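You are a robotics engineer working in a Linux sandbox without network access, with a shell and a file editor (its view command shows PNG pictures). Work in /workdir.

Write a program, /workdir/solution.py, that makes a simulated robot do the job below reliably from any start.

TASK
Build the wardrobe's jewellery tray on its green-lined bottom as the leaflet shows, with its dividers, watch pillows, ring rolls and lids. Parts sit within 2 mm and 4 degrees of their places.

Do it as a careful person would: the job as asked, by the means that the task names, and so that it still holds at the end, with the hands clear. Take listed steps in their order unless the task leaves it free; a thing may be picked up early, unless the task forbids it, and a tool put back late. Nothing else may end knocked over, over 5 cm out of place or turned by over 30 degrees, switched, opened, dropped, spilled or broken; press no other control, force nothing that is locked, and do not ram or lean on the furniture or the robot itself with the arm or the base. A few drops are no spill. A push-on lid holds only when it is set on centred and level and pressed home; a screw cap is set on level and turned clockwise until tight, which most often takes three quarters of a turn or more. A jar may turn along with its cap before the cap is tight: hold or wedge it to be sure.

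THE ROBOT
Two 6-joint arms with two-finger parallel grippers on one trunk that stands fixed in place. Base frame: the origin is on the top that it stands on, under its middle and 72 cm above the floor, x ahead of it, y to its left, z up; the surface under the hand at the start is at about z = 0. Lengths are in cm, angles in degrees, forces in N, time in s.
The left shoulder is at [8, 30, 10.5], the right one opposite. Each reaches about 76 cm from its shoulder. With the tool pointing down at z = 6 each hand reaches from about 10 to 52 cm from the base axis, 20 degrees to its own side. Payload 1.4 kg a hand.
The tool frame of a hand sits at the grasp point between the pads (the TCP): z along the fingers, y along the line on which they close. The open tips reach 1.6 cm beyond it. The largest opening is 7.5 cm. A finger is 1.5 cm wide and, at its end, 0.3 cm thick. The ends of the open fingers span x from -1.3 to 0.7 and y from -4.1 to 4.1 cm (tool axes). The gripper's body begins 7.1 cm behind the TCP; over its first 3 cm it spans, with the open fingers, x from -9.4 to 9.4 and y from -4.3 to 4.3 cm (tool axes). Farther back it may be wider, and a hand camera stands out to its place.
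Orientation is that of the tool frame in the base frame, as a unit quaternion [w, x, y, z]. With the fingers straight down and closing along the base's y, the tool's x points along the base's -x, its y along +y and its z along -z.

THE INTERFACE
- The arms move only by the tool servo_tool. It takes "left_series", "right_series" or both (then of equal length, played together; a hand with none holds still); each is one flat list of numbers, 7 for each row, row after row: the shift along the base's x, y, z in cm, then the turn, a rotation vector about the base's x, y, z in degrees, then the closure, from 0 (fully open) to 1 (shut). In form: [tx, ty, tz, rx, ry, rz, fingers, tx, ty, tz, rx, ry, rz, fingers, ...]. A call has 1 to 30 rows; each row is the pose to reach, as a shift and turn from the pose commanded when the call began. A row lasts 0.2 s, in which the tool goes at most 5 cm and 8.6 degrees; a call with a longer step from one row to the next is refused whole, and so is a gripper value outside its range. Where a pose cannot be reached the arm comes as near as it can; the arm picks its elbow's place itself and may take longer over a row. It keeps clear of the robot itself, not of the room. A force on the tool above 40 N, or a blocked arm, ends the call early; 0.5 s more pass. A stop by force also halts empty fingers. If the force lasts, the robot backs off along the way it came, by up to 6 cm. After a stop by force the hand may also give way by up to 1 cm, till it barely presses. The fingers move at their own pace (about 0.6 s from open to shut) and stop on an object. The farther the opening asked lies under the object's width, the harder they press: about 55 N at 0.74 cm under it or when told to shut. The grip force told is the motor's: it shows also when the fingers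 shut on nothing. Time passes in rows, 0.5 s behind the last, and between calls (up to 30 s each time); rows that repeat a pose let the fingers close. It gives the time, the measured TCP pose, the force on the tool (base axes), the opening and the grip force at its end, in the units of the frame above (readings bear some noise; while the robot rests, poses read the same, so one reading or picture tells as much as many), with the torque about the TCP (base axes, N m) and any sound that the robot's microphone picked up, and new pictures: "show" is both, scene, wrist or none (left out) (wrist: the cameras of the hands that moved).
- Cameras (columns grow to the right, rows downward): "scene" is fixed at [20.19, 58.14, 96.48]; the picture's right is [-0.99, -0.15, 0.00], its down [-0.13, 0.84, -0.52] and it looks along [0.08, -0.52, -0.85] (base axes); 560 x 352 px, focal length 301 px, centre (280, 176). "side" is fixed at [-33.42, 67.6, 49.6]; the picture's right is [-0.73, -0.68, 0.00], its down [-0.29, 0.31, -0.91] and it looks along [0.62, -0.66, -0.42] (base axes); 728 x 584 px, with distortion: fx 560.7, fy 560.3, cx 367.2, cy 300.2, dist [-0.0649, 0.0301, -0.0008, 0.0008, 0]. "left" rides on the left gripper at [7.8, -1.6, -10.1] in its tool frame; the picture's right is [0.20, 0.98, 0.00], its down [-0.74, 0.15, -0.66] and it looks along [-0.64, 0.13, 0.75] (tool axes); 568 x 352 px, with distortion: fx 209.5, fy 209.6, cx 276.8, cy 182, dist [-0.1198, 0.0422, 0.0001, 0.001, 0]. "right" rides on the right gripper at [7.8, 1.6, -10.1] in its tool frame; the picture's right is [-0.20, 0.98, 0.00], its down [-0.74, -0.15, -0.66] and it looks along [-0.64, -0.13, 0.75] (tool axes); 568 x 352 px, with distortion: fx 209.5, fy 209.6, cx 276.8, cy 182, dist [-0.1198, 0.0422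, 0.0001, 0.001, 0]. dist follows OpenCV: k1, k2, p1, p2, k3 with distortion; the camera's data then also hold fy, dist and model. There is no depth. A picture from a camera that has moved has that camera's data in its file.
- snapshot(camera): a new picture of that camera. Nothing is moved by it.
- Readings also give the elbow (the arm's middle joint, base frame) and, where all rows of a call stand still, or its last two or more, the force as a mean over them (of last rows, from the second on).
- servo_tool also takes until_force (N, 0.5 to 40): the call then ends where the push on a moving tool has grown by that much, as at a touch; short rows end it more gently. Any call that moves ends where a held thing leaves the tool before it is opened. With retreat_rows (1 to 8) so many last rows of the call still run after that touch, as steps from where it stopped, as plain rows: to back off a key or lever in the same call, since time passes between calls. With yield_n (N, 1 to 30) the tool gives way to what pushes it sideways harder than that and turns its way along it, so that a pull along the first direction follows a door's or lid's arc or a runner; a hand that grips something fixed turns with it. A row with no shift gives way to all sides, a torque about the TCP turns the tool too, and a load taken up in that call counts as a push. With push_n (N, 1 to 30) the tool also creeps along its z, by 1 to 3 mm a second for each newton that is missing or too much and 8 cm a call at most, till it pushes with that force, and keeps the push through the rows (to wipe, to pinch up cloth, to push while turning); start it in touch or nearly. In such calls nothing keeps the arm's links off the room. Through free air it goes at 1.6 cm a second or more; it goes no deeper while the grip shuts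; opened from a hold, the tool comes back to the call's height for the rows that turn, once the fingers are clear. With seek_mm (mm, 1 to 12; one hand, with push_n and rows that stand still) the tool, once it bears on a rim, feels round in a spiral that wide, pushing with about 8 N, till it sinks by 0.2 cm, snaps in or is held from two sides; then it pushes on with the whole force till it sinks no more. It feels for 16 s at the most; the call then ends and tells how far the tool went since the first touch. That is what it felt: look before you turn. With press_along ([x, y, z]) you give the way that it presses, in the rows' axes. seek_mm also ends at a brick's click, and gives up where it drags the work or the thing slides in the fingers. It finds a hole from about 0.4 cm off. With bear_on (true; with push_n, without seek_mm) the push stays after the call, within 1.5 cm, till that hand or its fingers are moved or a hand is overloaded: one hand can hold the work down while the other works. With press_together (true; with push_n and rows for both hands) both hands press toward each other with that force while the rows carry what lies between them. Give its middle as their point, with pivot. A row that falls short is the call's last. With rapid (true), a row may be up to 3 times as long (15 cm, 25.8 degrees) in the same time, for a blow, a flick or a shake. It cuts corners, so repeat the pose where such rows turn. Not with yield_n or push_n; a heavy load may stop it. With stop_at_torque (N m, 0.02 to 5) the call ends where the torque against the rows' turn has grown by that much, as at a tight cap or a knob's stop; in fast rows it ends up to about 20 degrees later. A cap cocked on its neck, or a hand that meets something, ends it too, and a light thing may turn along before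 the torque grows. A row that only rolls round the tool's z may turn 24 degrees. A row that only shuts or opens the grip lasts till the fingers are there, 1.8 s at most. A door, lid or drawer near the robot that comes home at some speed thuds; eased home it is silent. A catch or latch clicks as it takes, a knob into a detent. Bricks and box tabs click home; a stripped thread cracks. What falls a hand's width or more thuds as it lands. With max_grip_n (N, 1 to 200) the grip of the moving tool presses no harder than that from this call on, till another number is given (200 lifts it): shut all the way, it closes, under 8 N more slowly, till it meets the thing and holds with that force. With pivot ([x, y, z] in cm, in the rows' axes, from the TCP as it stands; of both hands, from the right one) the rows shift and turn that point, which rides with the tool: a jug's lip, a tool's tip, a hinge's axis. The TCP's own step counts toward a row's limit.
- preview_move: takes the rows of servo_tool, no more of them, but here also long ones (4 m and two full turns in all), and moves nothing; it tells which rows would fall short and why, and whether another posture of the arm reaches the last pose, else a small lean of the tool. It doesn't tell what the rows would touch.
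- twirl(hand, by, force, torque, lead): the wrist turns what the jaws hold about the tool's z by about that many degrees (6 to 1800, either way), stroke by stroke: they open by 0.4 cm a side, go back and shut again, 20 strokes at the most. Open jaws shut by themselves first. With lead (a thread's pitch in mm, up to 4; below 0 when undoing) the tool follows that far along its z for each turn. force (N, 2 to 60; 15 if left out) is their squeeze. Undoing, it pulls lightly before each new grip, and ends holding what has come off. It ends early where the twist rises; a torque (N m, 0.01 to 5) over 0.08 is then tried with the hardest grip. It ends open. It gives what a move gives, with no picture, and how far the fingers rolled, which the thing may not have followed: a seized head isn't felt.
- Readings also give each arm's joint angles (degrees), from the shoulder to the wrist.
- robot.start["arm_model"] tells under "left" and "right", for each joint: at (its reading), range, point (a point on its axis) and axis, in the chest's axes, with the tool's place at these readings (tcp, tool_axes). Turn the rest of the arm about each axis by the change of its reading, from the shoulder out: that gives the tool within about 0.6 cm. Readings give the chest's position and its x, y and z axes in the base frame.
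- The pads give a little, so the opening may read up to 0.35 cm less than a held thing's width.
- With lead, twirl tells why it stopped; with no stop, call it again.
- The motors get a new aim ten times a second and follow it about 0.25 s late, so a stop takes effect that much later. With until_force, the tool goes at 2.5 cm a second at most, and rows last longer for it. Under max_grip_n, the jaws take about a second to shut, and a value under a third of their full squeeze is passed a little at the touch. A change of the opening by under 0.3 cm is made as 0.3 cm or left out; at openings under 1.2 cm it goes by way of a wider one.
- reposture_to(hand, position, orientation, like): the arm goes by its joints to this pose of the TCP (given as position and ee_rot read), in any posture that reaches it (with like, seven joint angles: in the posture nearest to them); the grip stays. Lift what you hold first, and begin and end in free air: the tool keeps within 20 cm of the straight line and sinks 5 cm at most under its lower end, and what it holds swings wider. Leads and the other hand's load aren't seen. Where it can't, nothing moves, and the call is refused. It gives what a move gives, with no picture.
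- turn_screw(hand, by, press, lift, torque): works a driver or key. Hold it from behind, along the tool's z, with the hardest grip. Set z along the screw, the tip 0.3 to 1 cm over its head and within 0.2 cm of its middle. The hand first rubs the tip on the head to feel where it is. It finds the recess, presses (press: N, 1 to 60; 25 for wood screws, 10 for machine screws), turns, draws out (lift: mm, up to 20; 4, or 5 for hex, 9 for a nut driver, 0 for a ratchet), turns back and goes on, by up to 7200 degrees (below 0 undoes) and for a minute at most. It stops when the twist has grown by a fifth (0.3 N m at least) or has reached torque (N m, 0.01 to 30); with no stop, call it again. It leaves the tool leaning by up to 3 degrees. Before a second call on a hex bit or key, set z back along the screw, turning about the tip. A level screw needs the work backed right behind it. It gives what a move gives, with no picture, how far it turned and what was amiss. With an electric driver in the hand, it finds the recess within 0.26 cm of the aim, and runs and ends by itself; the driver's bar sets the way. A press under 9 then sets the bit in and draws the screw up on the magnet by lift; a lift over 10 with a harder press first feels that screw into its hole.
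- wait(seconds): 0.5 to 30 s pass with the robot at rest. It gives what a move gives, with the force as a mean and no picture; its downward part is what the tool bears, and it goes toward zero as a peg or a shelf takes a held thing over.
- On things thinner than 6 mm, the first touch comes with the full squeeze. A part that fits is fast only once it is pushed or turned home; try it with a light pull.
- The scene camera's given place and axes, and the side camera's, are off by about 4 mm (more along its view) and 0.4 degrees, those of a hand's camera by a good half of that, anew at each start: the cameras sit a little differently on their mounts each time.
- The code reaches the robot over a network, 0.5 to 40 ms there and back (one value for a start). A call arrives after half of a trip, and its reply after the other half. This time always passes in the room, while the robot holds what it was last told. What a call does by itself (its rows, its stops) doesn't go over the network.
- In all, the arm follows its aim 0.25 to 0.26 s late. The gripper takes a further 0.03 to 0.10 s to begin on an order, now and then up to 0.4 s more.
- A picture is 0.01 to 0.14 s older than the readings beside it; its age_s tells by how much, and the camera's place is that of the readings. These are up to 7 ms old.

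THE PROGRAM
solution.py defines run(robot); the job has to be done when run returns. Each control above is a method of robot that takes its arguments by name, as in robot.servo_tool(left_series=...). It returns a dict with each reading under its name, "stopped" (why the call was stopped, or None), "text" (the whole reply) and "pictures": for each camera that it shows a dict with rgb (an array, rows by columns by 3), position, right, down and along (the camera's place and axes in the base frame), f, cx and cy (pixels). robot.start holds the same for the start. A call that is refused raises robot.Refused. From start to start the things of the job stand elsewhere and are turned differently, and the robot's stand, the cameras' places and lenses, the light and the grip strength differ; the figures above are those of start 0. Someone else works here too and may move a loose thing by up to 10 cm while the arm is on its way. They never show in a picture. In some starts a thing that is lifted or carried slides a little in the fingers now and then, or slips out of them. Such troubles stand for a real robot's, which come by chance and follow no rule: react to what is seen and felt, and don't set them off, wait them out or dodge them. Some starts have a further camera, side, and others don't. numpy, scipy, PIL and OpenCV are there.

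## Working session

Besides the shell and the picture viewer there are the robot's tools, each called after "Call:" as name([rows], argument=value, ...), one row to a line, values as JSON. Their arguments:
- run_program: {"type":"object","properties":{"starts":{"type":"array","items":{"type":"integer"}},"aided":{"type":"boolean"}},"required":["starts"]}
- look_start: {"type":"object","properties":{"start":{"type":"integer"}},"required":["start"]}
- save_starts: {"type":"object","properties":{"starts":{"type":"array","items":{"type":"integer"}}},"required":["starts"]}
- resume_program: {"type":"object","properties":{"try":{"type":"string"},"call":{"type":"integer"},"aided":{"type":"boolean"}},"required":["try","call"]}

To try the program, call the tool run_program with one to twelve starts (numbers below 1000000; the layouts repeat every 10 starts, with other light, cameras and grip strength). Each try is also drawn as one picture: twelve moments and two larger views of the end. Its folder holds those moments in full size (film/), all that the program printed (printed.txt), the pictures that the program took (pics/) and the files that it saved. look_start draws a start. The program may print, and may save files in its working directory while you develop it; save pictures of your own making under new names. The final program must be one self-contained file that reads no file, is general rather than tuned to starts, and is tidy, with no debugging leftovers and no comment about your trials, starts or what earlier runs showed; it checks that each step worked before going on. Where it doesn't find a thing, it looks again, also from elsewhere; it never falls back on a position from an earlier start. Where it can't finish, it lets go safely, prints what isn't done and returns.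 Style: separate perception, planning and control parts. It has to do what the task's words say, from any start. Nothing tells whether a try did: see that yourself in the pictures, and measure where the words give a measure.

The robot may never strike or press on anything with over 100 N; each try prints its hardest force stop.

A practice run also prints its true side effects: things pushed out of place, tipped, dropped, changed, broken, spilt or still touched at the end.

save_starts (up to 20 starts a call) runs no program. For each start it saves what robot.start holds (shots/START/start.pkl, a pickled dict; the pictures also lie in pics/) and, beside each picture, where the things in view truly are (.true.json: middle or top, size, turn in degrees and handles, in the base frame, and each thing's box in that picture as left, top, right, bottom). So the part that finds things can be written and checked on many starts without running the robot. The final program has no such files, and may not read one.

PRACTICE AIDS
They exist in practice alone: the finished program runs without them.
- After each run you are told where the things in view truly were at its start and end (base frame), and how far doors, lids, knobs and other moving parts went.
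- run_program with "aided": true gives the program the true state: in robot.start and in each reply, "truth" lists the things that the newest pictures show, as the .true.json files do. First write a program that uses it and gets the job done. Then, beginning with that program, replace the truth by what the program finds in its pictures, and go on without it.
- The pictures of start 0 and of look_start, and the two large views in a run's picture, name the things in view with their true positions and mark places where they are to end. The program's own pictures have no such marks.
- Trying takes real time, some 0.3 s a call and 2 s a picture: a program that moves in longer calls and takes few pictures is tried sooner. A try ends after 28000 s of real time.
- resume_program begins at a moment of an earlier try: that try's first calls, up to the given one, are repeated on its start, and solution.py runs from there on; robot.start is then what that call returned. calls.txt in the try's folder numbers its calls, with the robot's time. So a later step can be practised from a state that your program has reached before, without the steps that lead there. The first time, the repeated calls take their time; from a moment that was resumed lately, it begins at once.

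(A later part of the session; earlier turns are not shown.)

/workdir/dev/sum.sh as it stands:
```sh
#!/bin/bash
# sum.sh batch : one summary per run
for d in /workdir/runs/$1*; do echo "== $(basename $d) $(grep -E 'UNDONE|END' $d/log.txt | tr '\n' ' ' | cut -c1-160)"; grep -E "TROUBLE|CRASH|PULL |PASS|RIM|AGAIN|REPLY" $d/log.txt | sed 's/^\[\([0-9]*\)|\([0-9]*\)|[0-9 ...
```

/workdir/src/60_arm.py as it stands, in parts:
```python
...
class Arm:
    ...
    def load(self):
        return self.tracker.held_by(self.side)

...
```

Call:
run_program(starts=[90,91,92,93,94,95,96,97,98,99,104,109], aided=true)

```text
start 90: the program ran to its end; ended at 1169 s after 488 calls; force stops 0; side effects: none; picture: runs/031_start90/film.png
truly, at the start (base frame, cm): lined tray bottom middle [24.9, -1.6, 1.2], turned -160.0 degrees; long tray wall middle [22.2, 34.3, 3.2], turned -83.0 degrees; short tray wall middle [27.6, -24.2, 3.2], turned -179.0 degrees; long divider middle [31.1, 35.4, 2.7], turned -83.0 degrees; short divider middle [27.7, -33.2, 2.7], turned 1.0 degrees; watch pillow middle [55.3, 31.2, 1.9], turned -100.0 degrees; ring roll middle [29.1, -53.5, 1.6], turned -97.0 degrees; cell lid middle [42.7, -24.0, 1.3], turned -95.0 degrees; long tray wall middle [26.6, 34.9, 3.2], turned 97.0 degrees; short tray wall middle [27.6, -28.7, 3.2], turned 1.0 degrees; long divider middle [35.6, 36.0, 2.7], turned -83.0 degrees; short divider middle [27.7, -37.7, 2.7], turned 1.0 degrees; watch pillow middle [53.1, 7.4, 1.9], turned 46.0 degrees; ring roll middle [34.7, -51.8, 1.6], turned -85.0 degrees; cell lid middle [41.3, -45.9, 1.3], turned 100.0 degrees; long board holder middle [28.9, 35.1, 1.1], turned -83.0 degrees
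truly, at the end (base frame, cm): lined tray bottom middle [24.9, -1.6, 1.2], turned -160.0 degrees; long tray wall middle [21.8, 6.8, 3.5], turned -160.0 degrees; short tray wall middle [13.2, -5.8, 3.5], turned -70.0 degrees; long divider middle [25.8, -4.2, 3.0], turned -160.0 degrees; short divider middle [20.9, -3.0, 3.0], turned 110.0 degrees; watch pillow middle [17.1, -4.5, 3.1], turned 20.0 degrees; ring roll middle [25.2, -2.7, 2.8], turned 21.0 degrees; cell lid middle [26.9, -6.9, 5.5], turned -160.0 degrees; long tray wall middle [28.0, -9.9, 3.5], turned 20.0 degrees; short tray wall middle [36.5, 2.8, 3.5], turned 110.0 degrees; long divider middle [23.8, 1.2, 3.0], turned -160.0 degrees; short divider middle [28.8, 0.0, 3.0], turned 110.0 degrees; watch pillow middle [32.4, 1.4, 3.1], turned 20.0 degrees; ring roll middle [24.4, -0.3, 2.8], turned 21.0 degrees; cell lid middle [22.9, 3.9, 5.5], turned -159.0 degrees; long board holder middle [28.8, 35.1, 1.1], turned -83.0 degrees
Trouble: the left arm was stopped: stopped in row 7 (left hand): the held thing left the tool; the commanded pose is now the measured one.
undone [] troubles 1

start 91: the program ran to its end; ended at 1202 s after 484 calls; force stops 0; side effects: none; picture: runs/031_start91/film.png
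truly, at the start (base frame, cm): lined tray bottom middle [32.5, -9.0, 1.2], turned -176.0 degrees; long tray wall middle [24.7, 20.0, 3.2], turned -97.0 degrees; short tray wall middle [30.7, -38.5, 3.2], turned 177.0 degrees; long divider middle [33.6, 18.9, 2.7], turned -97.0 degrees; short divider middle [30.3, -47.5, 2.7], turned -3.0 degrees; watch pillow middle [59.2, 19.2, 1.9], turned 81.0 degrees; ring roll middle [12.1, -47.8, 1.6], turned -161.0 degrees; cell lid middle [45.0, -41.1, 1.3], turned -83.0 degrees; long tray wall middle [12.0, 5.3, 2.3], turned 72.0 degrees; short tray wall middle [30.5, -43.0, 3.2], turned -3.0 degrees; long divider middle [38.1, 18.3, 2.7], turned -97.0 degrees; short divider middle [30.1, -52.0, 2.7], turned -3.0 degrees; watch pillow middle [57.3, 7.8, 1.9], turned -148.0 degrees; ring roll middle [13.1, -59.1, 1.6], turned -105.0 degrees; cell lid middle [25.4, -68.8, 1.3], turned 177.0 degrees; long board holder middle [31.4, 19.1, 1.1], turned -97.0 degrees
truly, at the end (base frame, cm): lined tray bottom middle [32.5, -9.1, 1.2], turned -176.0 degrees; long tray wall middle [33.1, -18.0, 3.5], turned 4.0 degrees; short tray wall middle [20.1, -10.0, 3.5], turned -86.0 degrees; long divider middle [32.3, -6.2, 3.0], turned 4.0 degrees; short divider middle [28.3, -9.4, 3.0], turned 94.0 degrees; watch pillow middle [40.6, -8.4, 3.1], turned 4.0 degrees; ring roll middle [32.6, -10.4, 2.8], turned 4.0 degrees; cell lid middle [32.9, -14.8, 5.5], turned 4.0 degrees; long tray wall middle [31.8, -0.1, 3.5], turned -176.0 degrees; short tray wall middle [44.9, -8.1, 3.5], turned 94.0 degrees; long divider middle [32.7, -12.0, 3.0], turned 4.0 degrees; short divider middle [36.7, -8.8, 3.0], turned 94.0 degrees; watch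 pillow middle [24.3, -9.7, 3.1], turned -176.0 degrees; ring roll middle [32.4, -7.8, 2.8], turned 3.0 degrees; cell lid middle [32.0, -3.2, 5.5], turned -176.0 degrees; short board holder middle [30.4, -45.0, 1.1], turned -93.0 degrees
undone [] troubles 0

start 92: the program ran to its end; ended at 1126 s after 462 calls; force stops 0; side effects: none; picture: runs/031_start92/film.png
truly, at the start (base frame, cm): lined tray bottom middle [31.7, 13.2, 1.2], turned -93.0 degrees; long tray wall middle [15.1, 46.5, 2.3], turned -77.0 degrees; short tray wall middle [26.5, -7.1, 3.2], turned 180.0 degrees; long divider middle [36.6, 50.1, 2.7], turned -89.0 degrees; short divider middle [26.5, -16.1, 2.7], turned 0.0 degrees; watch pillow middle [62.9, 34.3, 1.9], turned 74.0 degrees; ring roll middle [12.5, 10.3, 1.6], turned -11.0 degrees; cell lid middle [55.6, 21.5, 1.3], turned -67.0 degrees; long tray wall middle [32.1, 50.0, 3.2], turned 91.0 degrees; short tray wall middle [26.5, -11.6, 3.2], turned 0.0 degrees; long divider middle [41.1, 50.2, 2.7], turned -89.0 degrees; short divider middle [26.5, -20.6, 2.7], turned 0.0 degrees; watch pillow middle [47.8, 32.7, 1.9], turned -19.0 degrees; ring roll middle [20.8, -29.8, 1.6], turned -95.0 degrees; cell lid middle [57.0, 9.9, 1.3], turned 91.0 degrees; long board holder middle [34.4, 50.0, 1.1], turned -89.0 degrees
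truly, at the end (base frame, cm): lined tray bottom middle [31.6, 13.2, 1.2], turned -93.0 degrees; long tray wall middle [40.5, 12.7, 3.5], turned 87.0 degrees; short tray wall middle [32.3, 25.6, 3.5], turned 177.0 degrees; long divider middle [28.7, 13.4, 3.0], turned 87.0 degrees; short divider middle [31.8, 17.4, 3.0], turned 177.0 degrees; watch pillow middle [31.0, 5.1, 3.1], turned 87.0 degrees; ring roll middle [30.2, 13.3, 2.8], turned -93.0 degrees; cell lid middle [37.4, 12.8, 5.5], turned -93.0 degrees; long tray wall middle [22.7, 13.7, 3.5], turned -93.0 degrees; short tray wall middle [30.8, 0.9, 3.5], turned -3.0 degrees; long divider middle [34.5, 13.1, 3.0], turned 87.0 degrees; short divider middle [31.3, 9.0, 3.0], turned -3.0 degrees; watch pillow middle [32.0, 21.4, 3.1], turned -92.0 degrees; ring roll middle [32.9, 13.2, 2.8], turned -93.0 degrees; cell lid middle [25.7, 13.5, 5.5], turned 87.0 degrees; long board holder middle [34.2, 50.0, 1.1], turned -89.0 degrees
truly, parts that move: brown sample box right back ear turns from 90 (shut) to 0 (open) degrees: 0 at the start, 0 to 0 on the way, 0 at the end
undone [] troubles 0

start 93: the program ran to its end; ended at 1046 s after 443 calls; force stops 0; side effects: none; picture: runs/031_start93/film.png
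truly, at the start (base frame, cm): lined tray bottom middle [28.9, -22.8, 1.2], turned -91.0 degrees; long tray wall middle [55.6, 9.7, 2.3], turned -87.0 degrees; short tray wall middle [22.4, -45.0, 3.2], turned -171.0 degrees; long divider middle [19.7, 9.1, 2.7], turned -102.0 degrees; short divider middle [23.8, -53.9, 2.7], turned 9.0 degrees; watch pillow middle [41.3, 14.2, 1.9], turned 116.0 degrees; ring roll middle [3.1, -48.2, 1.6], turned -49.0 degrees; cell lid middle [47.7, -25.2, 1.3], turned 75.0 degrees; long tray wall middle [15.3, 10.1, 3.2], turned 78.0 degrees; short tray wall middle [23.1, -49.5, 3.2], turned 9.0 degrees; long divider middle [24.1, 8.2, 2.7], turned -102.0 degrees; short divider middle [24.5, -58.3, 2.7], turned 9.0 degrees; watch pillow middle [4.6, -10.7, 1.9], turned 170.0 degrees; ring roll middle [24.2, -71.1, 1.6], turned -33.0 degrees; cell lid middle [37.6, -45.4, 1.3], turned -86.0 degrees; short board holder middle [23.5, -51.7, 1.1], turned -81.0 degrees
truly, at the end (base frame, cm): lined tray bottom middle [28.9, -22.8, 1.2], turned -91.0 degrees; long tray wall middle [20.0, -22.7, 3.5], turned -91.0 degrees; short tray wall middle [29.0, -10.4, 3.5], turned 179.0 degrees; long divider middle [31.8, -22.8, 3.0], turned -91.0 degrees; short divider middle [28.8, -27.0, 3.0], turned -1.0 degrees; watch pillow middle [28.9, -31.1, 3.1], turned -91.0 degrees; ring roll middle [30.2, -22.7, 2.8], turned 89.0 degrees; cell lid middle [23.1, -22.6, 5.5], turned 89.0 degrees; long tray wall middle [37.8, -22.9, 3.5], turned 89.0 degrees; short tray wall middle [28.7, -35.2, 3.5], turned -1.0 degrees; long divider middle [26.0, -22.8, 3.0], turned -91.0 degrees; short divider middle [28.9, -18.6, 3.0], turned -1.0 degrees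; watch pillow middle [29.0, -14.5, 3.1], turned -91.0 degrees; ring roll middle [27.6, -22.7, 2.8], turned 89.0 degrees; cell lid middle [34.7, -22.9, 5.5], turned -91.0 degrees; short board holder middle [23.4, -51.5, 1.1], turned -81.0 degrees
undone [] troubles 0

start 94: the program ran to its end; ended at 1210 s after 512 calls; force stops 0; side effects: none; picture: runs/031_start94/film.png
truly, at the start (base frame, cm): lined tray bottom middle [48.2, 24.6, 1.2], turned -169.0 degrees; long tray wall middle [14.0, 55.0, 3.2], turned -85.0 degrees; short tray wall middle [30.7, 2.2, 3.2], turned 176.0 degrees; long divider middle [23.0, 55.7, 2.7], turned -85.0 degrees; short divider middle [30.0, -6.7, 2.7], turned -4.0 degrees; watch pillow middle [37.9, 64.1, 1.9], turned 127.0 degrees; ring roll middle [28.4, -19.5, 1.6], turned 148.0 degrees; cell lid middle [14.1, 1.4, 1.3], turned 105.0 degrees; long tray wall middle [18.5, 55.3, 3.2], turned 95.0 degrees; short tray wall middle [30.3, -2.2, 3.2], turned -4.0 degrees; long divider middle [27.5, 56.1, 2.7], turned -85.0 degrees; short divider middle [29.7, -11.2, 2.7], turned -4.0 degrees; watch pillow middle [15.2, 19.8, 1.9], turned 97.0 degrees; ring roll middle [31.5, -27.4, 1.6], turned 20.0 degrees; cell lid middle [42.8, -10.1, 1.3], turned -93.0 degrees; leaflet middle [59.9, -10.0, 11.8], turned -90.0 degrees
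truly, at the end (base frame, cm): lined tray bottom middle [41.4, 21.2, 1.2], turned -170.0 degrees; long tray wall middle [39.8, 30.0, 3.5], turned -170.0 degrees; short tray wall middle [53.6, 23.4, 3.5], turned 100.0 degrees; long divider middle [40.9, 24.1, 3.0], turned -170.0 degrees; short divider middle [37.2, 20.5, 3.0], turned -80.0 degrees; watch pillow middle [33.4, 19.7, 3.1], turned -170.0 degrees; ring roll middle [41.1, 22.5, 2.8], turned -170.0 degrees; cell lid middle [40.4, 26.9, 5.5], turned 10.0 degrees; long tray wall middle [43.0, 12.4, 3.5], turned 10.0 degrees; short tray wall middle [29.2, 19.0, 3.5], turned -80.0 degrees; long divider middle [41.9, 18.4, 3.0], turned -170.0 degrees; short divider middle [45.5, 22.0, 3.0], turned -80.0 degrees; watch pillow middle [49.5, 22.7, 3.1], turned 10.0 degrees; ring roll middle [41.6, 19.9, 2.8], turned -170.0 degrees; cell lid middle [42.5, 15.5, 5.5], turned 10.0 degrees; long board holder middle [20.7, 55.5, 1.1], turned -85.0 degrees
undone [] troubles 0

start 95: the program ran to its end; ended at 1317 s after 541 calls; force stops 0; side effects: none; picture: runs/031_start95/film.png
truly, at the start (base frame, cm): lined tray bottom middle [31.9, 22.5, 1.2], turned -91.0 degrees; long tray wall middle [22.3, 54.4, 3.2], turned -87.0 degrees; short tray wall middle [36.0, -2.6, 3.2], turned 154.0 degrees; long divider middle [31.2, 54.9, 2.7], turned -87.0 degrees; short divider middle [32.0, -10.7, 2.7], turned -26.0 degrees; watch pillow middle [56.2, 55.5, 1.9], turned -123.0 degrees; ring roll middle [16.1, 16.5, 1.6], turned -71.0 degrees; cell lid middle [54.0, 25.8, 1.3], turned 145.0 degrees; long tray wall middle [5.8, 53.2, 2.3], turned 45.0 degrees; short tray wall middle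 [34.0, -6.6, 3.2], turned -26.0 degrees; long divider middle [35.7, 55.1, 2.7], turned -87.0 degrees; short divider middle [30.1, -14.7, 2.7], turned -26.0 degrees; watch pillow middle [53.5, 35.9, 1.9], turned -76.0 degrees; ring roll middle [21.2, -26.4, 1.6], turned 171.0 degrees; cell lid middle [41.5, -28.6, 1.3], turned 71.0 degrees; short board holder middle [33.0, -8.6, 1.1], turned -116.0 degrees
truly, at the end (base frame, cm): lined tray bottom middle [32.0, 22.5, 1.2], turned -91.0 degrees; long tray wall middle [40.9, 22.4, 3.5], turned 89.0 degrees; short tray wall middle [32.1, 34.9, 3.5], turned 179.0 degrees; long divider middle [34.9, 22.5, 3.0], turned 89.0 degrees; short divider middle [32.1, 26.7, 3.0], turned -1.0 degrees; watch pillow middle [32.0, 14.2, 3.1], turned 90.0 degrees; ring roll middle [33.3, 22.4, 2.8], turned -91.0 degrees; cell lid middle [26.2, 22.5, 5.5], turned 89.0 degrees; long tray wall middle [23.1, 22.6, 3.5], turned -91.0 degrees; short tray wall middle [31.9, 10.1, 3.5], turned -1.0 degrees; long divider middle [29.1, 22.5, 3.0], turned 89.0 degrees; short divider middle [32.0, 18.3, 3.0], turned -1.0 degrees; watch pillow middle [32.0, 30.6, 3.1], turned -91.0 degrees; ring roll middle [30.8, 22.6, 2.8], turned 89.0 degrees; cell lid middle [37.8, 22.5, 5.5], turned 89.0 degrees; long board holder middle [28.9, 54.7, 1.1], turned -87.0 degrees
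Trouble: the left arm was stopped: stopped in row 11 (left hand): the held thing left the tool; the commanded pose is now the measured one.
undone [] troubles 1

start 96: the program ran to its end; ended at 1365 s after 568 calls; force stops 0; side effects: none; picture: runs/031_start96/film.png
truly, at the start (base frame, cm): lined tray bottom middle [33.1, 22.5, 1.2], turned -90.0 degrees; long tray wall middle [4.0, 63.7, 0.6], turned -107.0 degrees; short tray wall middle [18.2, -0.2, 3.2], turned -162.0 degrees; long divider middle [17.1, 53.4, 2.7], turned -113.0 degrees; short divider middle [20.9, -8.8, 2.7], turned 18.0 degrees; watch pillow middle [51.7, 55.1, 1.9], turned 94.0 degrees; ring roll middle [7.6, 14.4, 1.6], turned -151.0 degrees; cell lid middle [44.7, 2.5, 1.3], turned -92.0 degrees; long tray wall middle [13.0, 55.2, 3.2], turned 67.0 degrees; short tray wall middle [19.6, -4.5, 3.2], turned 18.0 degrees; long divider middle [21.3, 51.7, 2.7], turned -113.0 degrees; short divider middle [22.3, -13.1, 2.7], turned 18.0 degrees; watch pillow middle [49.8, 42.2, 1.9], turned 2.0 degrees; ring roll middle [40.4, -23.4, 1.6], turned -69.0 degrees; cell lid middle [36.0, -8.7, 1.3], turned -77.0 degrees; short board holder middle [20.2, -6.7, 1.1], turned -72.0 degrees
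truly, at the end (base frame, cm): lined tray bottom middle [33.1, 22.5, 1.2], turned -90.0 degrees; long tray wall middle [42.0, 22.5, 3.5], turned 90.0 degrees; short tray wall middle [33.1, 34.9, 3.5], turned 180.0 degrees; long divider middle [36.0, 22.5, 3.0], turned 90.0 degrees; short divider middle [33.1, 26.7, 3.0], turned 180.0 degrees; watch pillow middle [33.0, 30.8, 3.1], turned 90.0 degrees; ring roll middle [34.4, 22.4, 2.8], turned -90.0 degrees; cell lid middle [27.3, 22.6, 5.5], turned 90.0 degrees; long tray wall middle [24.2, 22.6, 3.5], turned -90.0 degrees; short tray wall middle [33.0, 10.1, 3.5], turned 0.0 degrees; long divider middle [30.2, 22.5, 3.0], turned 90.0 degrees; short divider middle [33.0, 18.3, 3.0], turned 180.0 degrees; watch pillow middle [33.1, 14.2, 3.1], turned -90.0 degrees; ring roll middle [31.8, 22.5, 2.8], turned -91.0 degrees; cell lid middle [38.9, 22.5, 5.5], turned 90.0 degrees; long board holder middle [15.4, 54.1, 1.1], turned -111.0 degrees
Trouble: the left arm was stopped: stopped in row 6 (left hand): the held thing left the tool; the commanded pose is now the measured one.
undone [] troubles 1

start 97: the program ran to its end; ended at 1263 s after 525 calls; force stops 0; side effects: none; picture: runs/031_start97/film.png
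truly, at the start (base frame, cm): lined tray bottom middle [40.6, 27.2, 1.2], turned 5.0 degrees; long tray wall middle [24.4, 55.3, 3.2], turned -91.0 degrees; short tray wall middle [30.1, 2.6, 3.2], turned -177.0 degrees; long divider middle [33.4, 55.2, 2.7], turned -91.0 degrees; short divider middle [30.5, -6.4, 2.7], turned 3.0 degrees; watch pillow middle [47.4, 43.9, 1.9], turned -162.0 degrees; ring roll middle [12.5, 7.3, 1.6], turned -129.0 degrees; cell lid middle [43.5, 3.0, 1.3], turned -90.0 degrees; long tray wall middle [4.4, 46.9, 2.3], turned 143.0 degrees; short tray wall middle [30.3, -1.9, 3.2], turned 3.0 degrees; long divider middle [37.9, 55.1, 2.7], turned -91.0 degrees; short divider middle [30.7, -10.9, 2.7], turned 3.0 degrees; watch pillow middle [57.0, 56.4, 1.9], turned -31.0 degrees; ring roll middle [28.3, -30.1, 1.6], turned -122.0 degrees; cell lid middle [34.6, -21.2, 1.3], turned -179.0 degrees; long board holder middle [31.2, 55.2, 1.1], turned -91.0 degrees
truly, at the end (base frame, cm): lined tray bottom middle [40.6, 27.2, 1.2], turned 5.0 degrees; long tray wall middle [39.8, 36.1, 3.5], turned -175.0 degrees; short tray wall middle [28.3, 26.1, 3.5], turned -85.0 degrees; long divider middle [40.3, 30.2, 3.0], turned -175.0 degrees; short divider middle [36.4, 26.9, 3.0], turned -85.0 degrees; watch pillow middle [32.5, 26.5, 3.1], turned -174.0 degrees; ring roll middle [40.5, 28.5, 2.8], turned 5.0 degrees; cell lid middle [40.0, 33.0, 5.5], turned -175.0 degrees; long tray wall middle [41.4, 18.3, 3.5], turned 5.0 degrees; short tray wall middle [53.0, 28.4, 3.5], turned 95.0 degrees; long divider middle [40.9, 24.4, 3.0], turned -175.0 degrees; short divider middle [44.8, 27.6, 3.0], turned -85.0 degrees; watch pillow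 middle [48.7, 27.9, 3.1], turned 5.0 degrees; ring roll middle [40.8, 26.0, 2.8], turned 5.0 degrees; cell lid middle [41.2, 21.5, 5.5], turned 6.0 degrees; long board holder middle [31.1, 55.2, 1.1], turned -91.0 degrees
undone [] troubles 0

start 98: the program ran to its end; ended at 1209 s after 505 calls; force stops 0; side effects: none; picture: runs/031_start98/film.png
truly, at the start (base frame, cm): lined tray bottom middle [26.5, 22.7, 1.2], turned 86.0 degrees; long tray wall middle [8.7, 52.5, 2.3], turned 55.0 degrees; short tray wall middle [25.9, 2.3, 3.2], turned -176.0 degrees; long divider middle [31.0, 56.9, 2.7], turned -98.0 degrees; short divider middle [26.4, -6.7, 2.7], turned 4.0 degrees; watch pillow middle [43.2, 55.2, 1.9], turned -92.0 degrees; ring roll middle [30.9, -23.0, 1.6], turned -39.0 degrees; cell lid middle [43.5, 3.0, 1.3], turned -90.0 degrees; long tray wall middle [53.4, 37.3, 2.3], turned 96.0 degrees; short tray wall middle [26.2, -2.2, 3.2], turned 4.0 degrees; long divider middle [35.4, 56.2, 2.7], turned -98.0 degrees; short divider middle [26.7, -11.2, 2.7], turned 4.0 degrees; watch pillow middle [60.9, 51.3, 1.9], turned -114.0 degrees; ring roll middle [41.9, -28.8, 1.6], turned -38.0 degrees; cell lid middle [43.4, -10.5, 1.3], turned -96.0 degrees; long board holder middle [28.7, 57.2, 1.1], turned -98.0 degrees
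truly, at the end (base frame, cm): lined tray bottom middle [26.5, 22.7, 1.2], turned 86.0 degrees; long tray wall middle [35.4, 22.1, 3.5], turned 86.0 degrees; short tray wall middle [27.4, 35.1, 3.5], turned 176.0 degrees; long divider middle [29.4, 22.5, 3.0], turned 86.0 degrees; short divider middle [26.2, 18.6, 3.0], turned -4.0 degrees; watch pillow middle [26.0, 14.6, 3.1], turned 86.0 degrees; ring roll middle [27.8, 22.7, 2.8], turned 85.0 degrees; cell lid middle [32.3, 22.3, 5.5], turned -94.0 degrees; long tray wall middle [17.6, 23.4, 3.5], turned -94.0 degrees; short tray wall middle [25.6, 10.4, 3.5], turned -4.0 degrees; long divider middle [23.6, 23.0, 3.0], turned 86.0 degrees; short divider middle [26.8, 26.9, 3.0], turned 176.0 degrees; watch pillow middle [27.2, 30.9, 3.1], turned -94.0 degrees; ring roll middle [25.3, 22.9, 2.8], turned 85.0 degrees; cell lid middle [20.7, 23.2, 5.5], turned -94.0 degrees; long board holder middle [28.7, 57.2, 1.1], turned -98.0 degrees
truly, parts that move: brown sample box right back ear turns from 90 (shut) to 0 (open) degrees: 0 at the start, 0 to 0 on the way, 0 at the end
undone [] troubles 0

start 99: the program ran to its end; ended at 1451 s after 608 calls; force stops 0; side effects: none; picture: runs/031_start99/film.png
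truly, at the start (base frame, cm): lined tray bottom middle [29.0, 20.0, 1.2], turned 10.0 degrees; long tray wall middle [18.8, 54.4, 3.2], turned -86.0 degrees; short tray wall middle [23.7, -7.1, 3.2], turned 158.0 degrees; long divider middle [27.8, 55.1, 2.7], turned -86.0 degrees; short divider middle [20.2, -15.4, 2.7], turned -22.0 degrees; watch pillow middle [44.2, 57.1, 1.9], turned 3.0 degrees; ring roll middle [23.7, -33.7, 1.6], turned -156.0 degrees; cell lid middle [38.7, -2.1, 1.3], turned -90.0 degrees; long tray wall middle [1.6, 49.1, 2.3], turned 73.0 degrees; short tray wall middle [21.9, -11.2, 3.2], turned -22.0 degrees; long divider middle [32.3, 55.4, 2.7], turned -86.0 degrees; short divider middle [18.5, -19.6, 2.7], turned -22.0 degrees; watch pillow middle [49.4, 38.7, 1.9], turned 69.0 degrees; ring roll middle [36.7, -23.7, 1.6], turned 46.0 degrees; cell lid middle [38.6, -12.0, 1.3], turned -92.0 degrees; leaflet middle [56.3, -17.4, 11.8], turned -93.0 degrees
truly, at the end (base frame, cm): lined tray bottom middle [29.0, 19.9, 1.2], turned 10.0 degrees; long tray wall middle [30.5, 11.2, 3.5], turned 10.0 degrees; short tray wall middle [41.2, 22.2, 3.5], turned 100.0 degrees; long divider middle [29.5, 17.1, 3.0], turned -170.0 degrees; short divider middle [24.8, 19.2, 3.0], turned -80.0 degrees; watch pillow middle [37.1, 21.6, 3.1], turned 10.0 degrees; ring roll middle [28.8, 21.2, 2.8], turned 11.0 degrees; cell lid middle [28.0, 25.7, 5.5], turned -170.0 degrees; long tray wall middle [27.4, 28.7, 3.5], turned -170.0 degrees; short tray wall middle [16.8, 17.7, 3.5], turned -80.0 degrees; long divider middle [28.4, 22.8, 3.0], turned -170.0 degrees; short divider middle [33.1, 20.7, 3.0], turned -80.0 degrees; watch pillow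 middle [20.8, 18.5, 3.1], turned 10.0 degrees; ring roll middle [29.2, 18.7, 2.8], turned -169.0 degrees; cell lid middle [30.0, 14.2, 5.5], turned 10.0 degrees; long board holder middle [25.5, 54.9, 1.1], turned -86.0 degrees
truly, parts that move: brown sample box right lid wing turns from 90 (shut) to 0 (open) degrees: 0 at the start, 0 to 0 on the way, 0 at the end
Trouble: the left arm was stopped: stopped in row 10 (left hand): the held thing left the tool; the commanded pose is now the measured one.
Trouble: a long divider does not lie in its place.
undone [] troubles 2

start 104: the program ran to its end; ended at 1221 s after 520 calls; force stops 0; side effects: none; picture: runs/031_start104/film.png
truly, at the start (base frame, cm): lined tray bottom middle [48.2, 24.6, 1.2], turned -169.0 degrees; long tray wall middle [14.0, 55.0, 3.2], turned -85.0 degrees; short tray wall middle [30.7, 2.2, 3.2], turned 176.0 degrees; long divider middle [23.0, 55.7, 2.7], turned -85.0 degrees; short divider middle [30.0, -6.7, 2.7], turned -4.0 degrees; watch pillow middle [37.9, 64.1, 1.9], turned 127.0 degrees; ring roll middle [28.4, -19.5, 1.6], turned 148.0 degrees; cell lid middle [14.1, 1.4, 1.3], turned 105.0 degrees; long tray wall middle [18.5, 55.3, 3.2], turned 95.0 degrees; short tray wall middle [30.3, -2.2, 3.2], turned -4.0 degrees; long divider middle [27.5, 56.1, 2.7], turned -85.0 degrees; short divider middle [29.7, -11.2, 2.7], turned -4.0 degrees; watch pillow middle [15.2, 19.8, 1.9], turned 97.0 degrees; ring roll middle [31.5, -27.4, 1.6], turned 20.0 degrees; cell lid middle [42.8, -10.1, 1.3], turned -93.0 degrees; leaflet middle [59.9, -10.0, 11.8], turned -90.0 degrees
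truly, at the end (base frame, cm): lined tray bottom middle [39.4, 24.1, 1.2], turned -170.0 degrees; long tray wall middle [37.9, 32.9, 3.5], turned -170.0 degrees; short tray wall middle [51.6, 26.3, 3.5], turned 100.0 degrees; long divider middle [38.9, 27.0, 3.0], turned -170.0 degrees; short divider middle [35.3, 23.4, 3.0], turned -80.0 degrees; watch pillow middle [31.2, 22.7, 3.1], turned -170.0 degrees; ring roll middle [39.3, 25.4, 2.8], turned -170.0 degrees; cell lid middle [38.4, 29.9, 5.5], turned 10.0 degrees; long tray wall middle [40.9, 15.3, 3.5], turned 10.0 degrees; short tray wall middle [27.2, 22.0, 3.5], turned -80.0 degrees; long divider middle [39.9, 21.2, 3.0], turned -170.0 degrees; short divider middle [43.6, 24.8, 3.0], turned -80.0 degrees; watch pillow middle [47.5, 25.6, 3.1], turned -170.0 degrees; ring roll middle [39.7, 22.9, 2.8], turned 10.0 degrees; cell lid middle [40.4, 18.4, 5.5], turned 10.0 degrees; long board holder middle [20.8, 55.5, 1.1], turned -85.0 degrees
Trouble: the ring roll is not where it was.
undone [] troubles 1

start 109: the program ran to its end; ended at 1266 s after 531 calls; force stops 0; side effects: none; picture: runs/031_start109/film.png
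truly, at the start (base frame, cm): lined tray bottom middle [29.0, 20.0, 1.2], turned 10.0 degrees; long tray wall middle [18.8, 54.4, 3.2], turned -86.0 degrees; short tray wall middle [23.7, -7.1, 3.2], turned 158.0 degrees; long divider middle [27.8, 55.1, 2.7], turned -86.0 degrees; short divider middle [20.2, -15.4, 2.7], turned -22.0 degrees; watch pillow middle [44.2, 57.1, 1.9], turned 3.0 degrees; ring roll middle [23.7, -33.7, 1.6], turned -156.0 degrees; cell lid middle [38.7, -2.1, 1.3], turned -90.0 degrees; long tray wall middle [1.6, 49.1, 2.3], turned 73.0 degrees; short tray wall middle [21.9, -11.2, 3.2], turned -22.0 degrees; long divider middle [32.3, 55.4, 2.7], turned -86.0 degrees; short divider middle [18.5, -19.6, 2.7], turned -22.0 degrees; watch pillow middle [49.4, 38.7, 1.9], turned 69.0 degrees; ring roll middle [36.7, -23.7, 1.6], turned 46.0 degrees; cell lid middle [38.6, -12.0, 1.3], turned -92.0 degrees; leaflet middle [56.3, -17.4, 11.8], turned -93.0 degrees
truly, at the end (base frame, cm): lined tray bottom middle [28.9, 20.0, 1.2], turned 10.0 degrees; long tray wall middle [30.5, 11.2, 3.5], turned 10.0 degrees; short tray wall middle [41.1, 22.3, 3.5], turned 100.0 degrees; long divider middle [29.4, 17.2, 3.0], turned -170.0 degrees; short divider middle [24.8, 19.3, 3.0], turned -80.0 degrees; watch pillow middle [37.0, 21.6, 3.1], turned 10.0 degrees; ring roll middle [28.7, 21.3, 2.8], turned 10.0 degrees; cell lid middle [27.9, 25.7, 5.5], turned -170.0 degrees; long tray wall middle [27.3, 28.8, 3.5], turned -170.0 degrees; short tray wall middle [16.7, 17.8, 3.5], turned -80.0 degrees; long divider middle [28.4, 22.9, 3.0], turned -170.0 degrees; short divider middle [33.0, 20.8, 3.0], turned -80.0 degrees; watch pillow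 middle [20.9, 18.7, 3.1], turned 10.0 degrees; ring roll middle [29.1, 18.8, 2.8], turned -170.0 degrees; cell lid middle [29.9, 14.3, 5.5], turned 10.0 degrees; long board holder middle [25.5, 54.9, 1.1], turned -86.0 degrees
truly, parts that move: brown sample box right lid wing turns from 90 (shut) to 0 (open) degrees: 0 at the start, 0 to 0 on the way, 0 at the end
undone [] troubles 0
```

```bash
cd /workdir && dev/sum.sh 031 20; python - <<'EOF'
import json,glob
f=sorted(glob.glob('shots/0/*true.json')+glob.glob('shots/0/pics/*true.json'))[0]
d=json.load(open(f)); d=d if isinstance(d,list) else d.get('things',d)
for t in d:
    if any(w in t['name'] for w in ('pillow','roll','lid','bottom')): print(t)
EOF
for r in 90 95 96 99; do grep -B3 -A8 "left the tool.*|$" runs/031_start$r/log.txt | grep -E "TAKE|gripped|lead|FOUND|STAND|sift" | cut -c1-170; echo; done
```

```text
== 031_start104 [520|206|1221] UNDONE [520|206|1221] END 2084s 
69|33 start_far_end 0 0.36 0.05 AGAIN;108|47 PULL 48.51 24.72 1.22;312|129 TROUBLE the ring roll is not where it was;
== 031_start109 [531|211|1266] UNDONE [531|211|1266] END 2211s 
219|92 RIM 1.53 0.90;219|92 start_far_end 0 1.80 0.01 AGAIN;222|93 RIM 1.47 0.91;222|93 start_far_end 1 1.75 0.01 AGAIN;
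== 031_start90 [488|189|1168] UNDONE [488|189|1168] END 2046s 
41|22 start_near_end 0 0.24 -0.23 AGAIN;66|31 REPLY stopped in row 7 (left hand): the held thing left the tool; the commanded pose is now the measured;66|31 TROUBLE the left arm was stopped: stopped in row 7 (left hand): the held thing left the tool; the comman;98|44 start_near_end 0 0.07 -0.59 AGAIN;
wpi 0.08 E(0.1 -0.3 0.0 tilt 0) == 031_start91 [484|191|1202] UNDONE [484|191|1202] END 2192s 
183|75 RIM 1.21 0.53;183|75 start_far_end 0 1.38 0.00 AGAIN;215|88 start_far_end 0 1.29 1.17 AGAIN;220|90 push_home 0 4.53 4.19 AGAIN;278|113 push_home 0 4.23 4.13 AGAIN;280|114 push_home 1 4.50 4.25 AGAIN;
== 031_start92 [462|180|1126] UNDONE [462|180|1126] END 2001s 

== 031_start93 [443|175|1046] UNDONE [443|175|1046] END 1894s 
93|42 push_home 0 0.85 0.67 AGAIN;
== 031_start94 [512|202|1209] UNDONE [512|202|1209] END 2115s 
40|21 start_near_end 0 0.31 -0.36 AGAIN;77|36 start_far_end 0 0.63 0.39 AGAIN;115|50 PULL 48.30 24.66 1.25;195|83 push_home 0 4.62 4.35 AGAIN;
== 031_start95 [541|211|1317] UNDONE [541|211|1317] END 2216s 
41|21 start_near_end 0 0.08 -0.67 AGAIN;51|25 start_far_end 0 0.57 0.20 AGAIN;54|26 start_far_end 1 0.56 0.17 AGAIN;208|87 push_home 0 4.45 4.17 AGAIN;210|88 push_home 1 4.41 4.31 AGAIN;357|142 REPLY stopped in row 11 (left hand): the held thing left the tool; the commanded pose is now the measu;357|142 TROUBLE the left arm was stopped: stopped in row 11 (left hand): the held thing left the tool; the com;
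== 031_start96 [568|218|1364] UNDONE [568|218|1364] END 2262s 
62|28 PASS 18.19 -1.62 24.00 stand;130|53 start_near_end 0 0.23 -0.58 AGAIN;137|56 start_near_end 1 0.02 -0.77 AGAIN;496|192 REPLY stopped in row 6 (left hand): the held thing left the tool; the commanded pose is now the measur;496|192 TROUBLE the left arm was stopped: stopped in row 6 (left hand): the held thing left the tool; the comm;
== 031_start97 [525|204|1262] UNDONE [525|204|1262] END 2136s 
195|81 RIM 1.35 0.13;195|81 start_far_end 0 1.39 0.00 AGAIN;198|82 RIM 1.31 0.09;198|82 start_far_end 1 1.33 0.00 AGAIN;
== 031_start98 [505|195|1209] UNDONE [505|195|1209] END 2065s 

== 031_start99 [608|240|1450] UNDONE [608|240|1450] END 2482s 
96|42 REPLY stopped in row 10 (left hand): the held thing left the tool; the commanded pose is now the measure;96|42 TROUBLE the left arm was stopped: stopped in row 10 (left hand): the held thing left the tool; the comma;212|87 push_home 0 4.45 4.28 AGAIN;243|99 RIM 1.60 0.83;243|99 start_far_end 0 1.85 0.01 AGAIN;275|112 push_home 0 4.02 3.15 AGAIN;277|113 push_home 1 3.96 3.26 AGAIN;279|114 push_home 2 4.02 3.30 AGAIN;295|120 TROUBLE a long divider does not lie in its place;
wpi 0.03 E(0.1 0.3 0.0 tilt 0) {'name': 'lined tray bottom', 'centre': [24.9, -1.6, 1.2], 'size': [27.0, 19.0, 1.8], 'yaw': -160.0, 'tilt': 0, 'foot_top_z': [0.3, 2.1], 'box': [-66, -30, 94, 47]}
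{'name': 'watch pillow', 'centre': [55.3, 31.2, 1.9], 'size': [7.2, 5.0, 3.8], 'yaw': -100.0, 'tilt': 0, 'foot_top_z': [0.0, 3.8], 'box': [241, 197, 296, 241]}
{'name': 'ring roll', 'centre': [29.1, -53.5, 1.6], 'size': [7.6, 2.5, 3.2], 'yaw': -97.0, 'tilt': 0, 'foot_top_z': [0.0, 3.2]}
{'name': 'cell lid', 'centre': [42.7, -24.0, 1.3], 'size': [8.3, 5.0, 2.6], 'yaw': -95.0, 'tilt': 0, 'foot_top_z': [0.0, 2.6]}
{'name': 'watch pillow', 'centre': [53.1, 7.4, 1.9], 'size': [7.2, 5.0, 3.8], 'yaw': 46.0, 'tilt': 0, 'foot_top_z': [0.0, 3.8], 'box': [62, 154, 134, 211]}
{'name': 'ring roll', 'centre': [34.7, -51.8, 1.6], 'size': [7.6, 2.5, 3.2], 'yaw': -85.0, 'tilt': 0, 'foot_top_z': [0.0, 3.2]}
{'name': 'cell lid', 'centre': [41.3, -45.9, 1.3], 'size': [8.3, 5.0, 2.6], 'yaw': 100.0, 'tilt': 0, 'foot_top_z': [0.0, 2.6]}
[63|30|175]     lead 12  dq 0.01 -0.15 -0.17 0.17 0.03 -0.12 q -8 -14 133 58 91 90 F 0 -1 1 w 3.64
[65|31|177]   gripped 1.14
[70|31|185]     lead 7  dq 0.03 0.15 0.47 -0.29 0.02 -0.13 q -8 -15 115 78 91 90 F -1 -1 -1 w 1.00
[80|36|204]   sift 5 LOST:lwa0.85/594 lho0.65/751 sho0.65/131
[80|36|204]   sift 5 sho0.67/134
[80|36|204] FOUND lwa(27,35,3.2) swa(28,-29,3.1) swa(28,-24,3.2) ldi(36,36,2.7) ldi(31,36,2.7) sdi(28,-38,2.7) sdi(28,-33,2.7) rro(35,-52,1.6) rro(30,-54,1.6) wpi(53,8,1.

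[354|141|899]     lead 12  dq 0.01 -0.11 0.12 0.03 0.17 -0.17 q 72 25 94 56 89 41 F 0 -1 0 w 4.55
[356|142|902]   gripped 2.48
[361|142|911]     lead 7  dq 0.05 -0.38 0.40 -0.18 0.03 0.16 q 72 23 72 80 89 40 F -1 3 -2 w 1.00
[371|147|932]   sift 5 rro0.35/46 LOST:rro0.98/80
[371|147|932]   sift 5 swa0.69/79 rro0.35/46
[371|147|932] FOUND rro(16,-3,1.6) wpi(54,36,1.9) wpi(57,56,1.9) lli(42,-29,1.4) lli(54,26,1.4) bbo(32,22,1.2) lho(29,55,1.1) sho(33,-9,1.1) lle(60,-9,11.8)


[93|41|233]     lead 9  dq 0.11 0.15 -0.38 0.55 -0.03 0.15 q 10 43 67 66 99 -101 F -3 0 -1 w 3.54
[95|42|235]   gripped 1.14
[100|42|243]     lead 2  dq 0.02 0.04 0.89 -0.67 0.09 0.29 q 10 43 51 81 99 -101 F 5 -1 2 w 0.99
[111|47|262]   sift 5 LOST:lwa0.91/445 lho0.70/469 sho0.67/47
[111|47|262]   sift 5 lho0.68/474 sho0.67/48
[111|47|262] FOUND lwa(54,27,2.2) swa(22,-11,3.1) swa(24,-7,3.1) ldi(28,55,2.7) ldi(33,56,2.7) sdi(19,-19,2.7) sdi(21,-15,2.7) rro(37,-24,1.5) rro(24,-34,1.6) wpi(50,39,1
```

```bash
cd /workdir && ls && wc -l src/*.py && df -h . | tail -1 && grep -n "support" src/*.py dev/*.py | head -30
```

```text
body.py
build.py
dev
exlib.py
exlib2.py
kin.py
log.txt
pics
runs
shots
solution.py
src
start0
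tmp
tools.py
   115 src/00_head.py
   219 src/10_kit.py
   126 src/20_arm_model.py
   232 src/30_pictures.py
   430 src/35_tracker.py
   370 src/40_finder.py
   170 src/50_planner.py
   242 src/55_route.py
   190 src/60_arm.py
   219 src/65_fitting.py
   332 src/70_job.py
  2645 total
/dev/vda        252G   29G   54G  35% /
src/35_tracker.py:118:def support_of(edges, index, axis):
src/35_tracker.py:124:def pooled(supports):
src/35_tracker.py:125:    counts, shares = np.array(supports).reshape(-1, 2, 2).T
src/35_tracker.py:368:        support = {body: Support(0, 0, 0, 0) for body in self.bodies}
src/35_tracker.py:374:                return support
src/35_tracker.py:378:            believed = np.array([reach > 2 or s.share > .35 for s in support.values()])[edges.owner]
src/35_tracker.py:385:            support = {body: support_of(edges, index, body.pose[:3, X])
src/35_tracker.py:389:        for body, seen in support.items():
src/35_tracker.py:393:        return support
src/35_tracker.py:403:            support = self.observe(view)
src/35_tracker.py:404:            merit = support[body].share - .08 * len(fits) - .3 * support[body].poor
src/35_tracker.py:405:            fits.append((merit, self.state(), self.covariance, support))
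src/35_tracker.py:406:            if support[body].good:
src/35_tracker.py:408:        _, state, self.covariance, support = max(fits, key=lambda fit: fit[0])
src/35_tracker.py:411:        return support
src/35_tracker.py:415:        how all of them together support it."""
src/35_tracker.py:423:        order, supports = sorted(views, key=worth, reverse=True), []
src/35_tracker.py:427:            supports.append(self.observe(view))
src/35_tracker.py:430:        return {body: pooled([support[body] for support in supports]) for body in self.bodies}
src/40_finder.py:345:        tracker, support = self.tracker, self.tracker.review(views)
src/40_finder.py:347:            seen = pooled([support[b] for b in support if body in (b, b.parent)])
src/40_finder.py:348:            body.support = seen
src/40_finder.py:354:        return len(tracker.bodies) < len(support)
src/60_arm.py:170:        support = self.tracker.refit(self.view(), body, (slip, .3, 1))
src/60_arm.py:171:        if support[body].poor:
src/60_arm.py:173:        return support
src/65_fitting.py:30:        support = self.arm.check_hold()
src/65_fitting.py:31:        if pooled([support[body] for body in support if tray in (body, body.parent)]).share < .45:
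dev/hooks.py:98:wrap(Finder,'sift',lambda s,views,least:dump('search%04d_%d'%(DEV.calls,len(views)),(s,[v.raw for v in views],DEV.truth)) if not os.path.exists('cp/search%04d_%d.pkl'%(DEV.calls,len(views))) else 0,lambda s,r,views,least:note('  sift',len(views),*['%s%s%.2f/%d'%('' if b.known else 'LOST:',short(b.kind),b.support.share,b.support.expected) for b in s.tracker.stock if hasattr(b,'support') and (not b.known or b.support.share<.7 and b.support.expected>5)]))
dev/t22.py:5:    if hasattr(b,'support'): print('     lose',short(b.kind),'(%.1f,%d,z%.1f)'%body_error(b,things),'%d/%.2f,%d/%.2f'%b.support)
```

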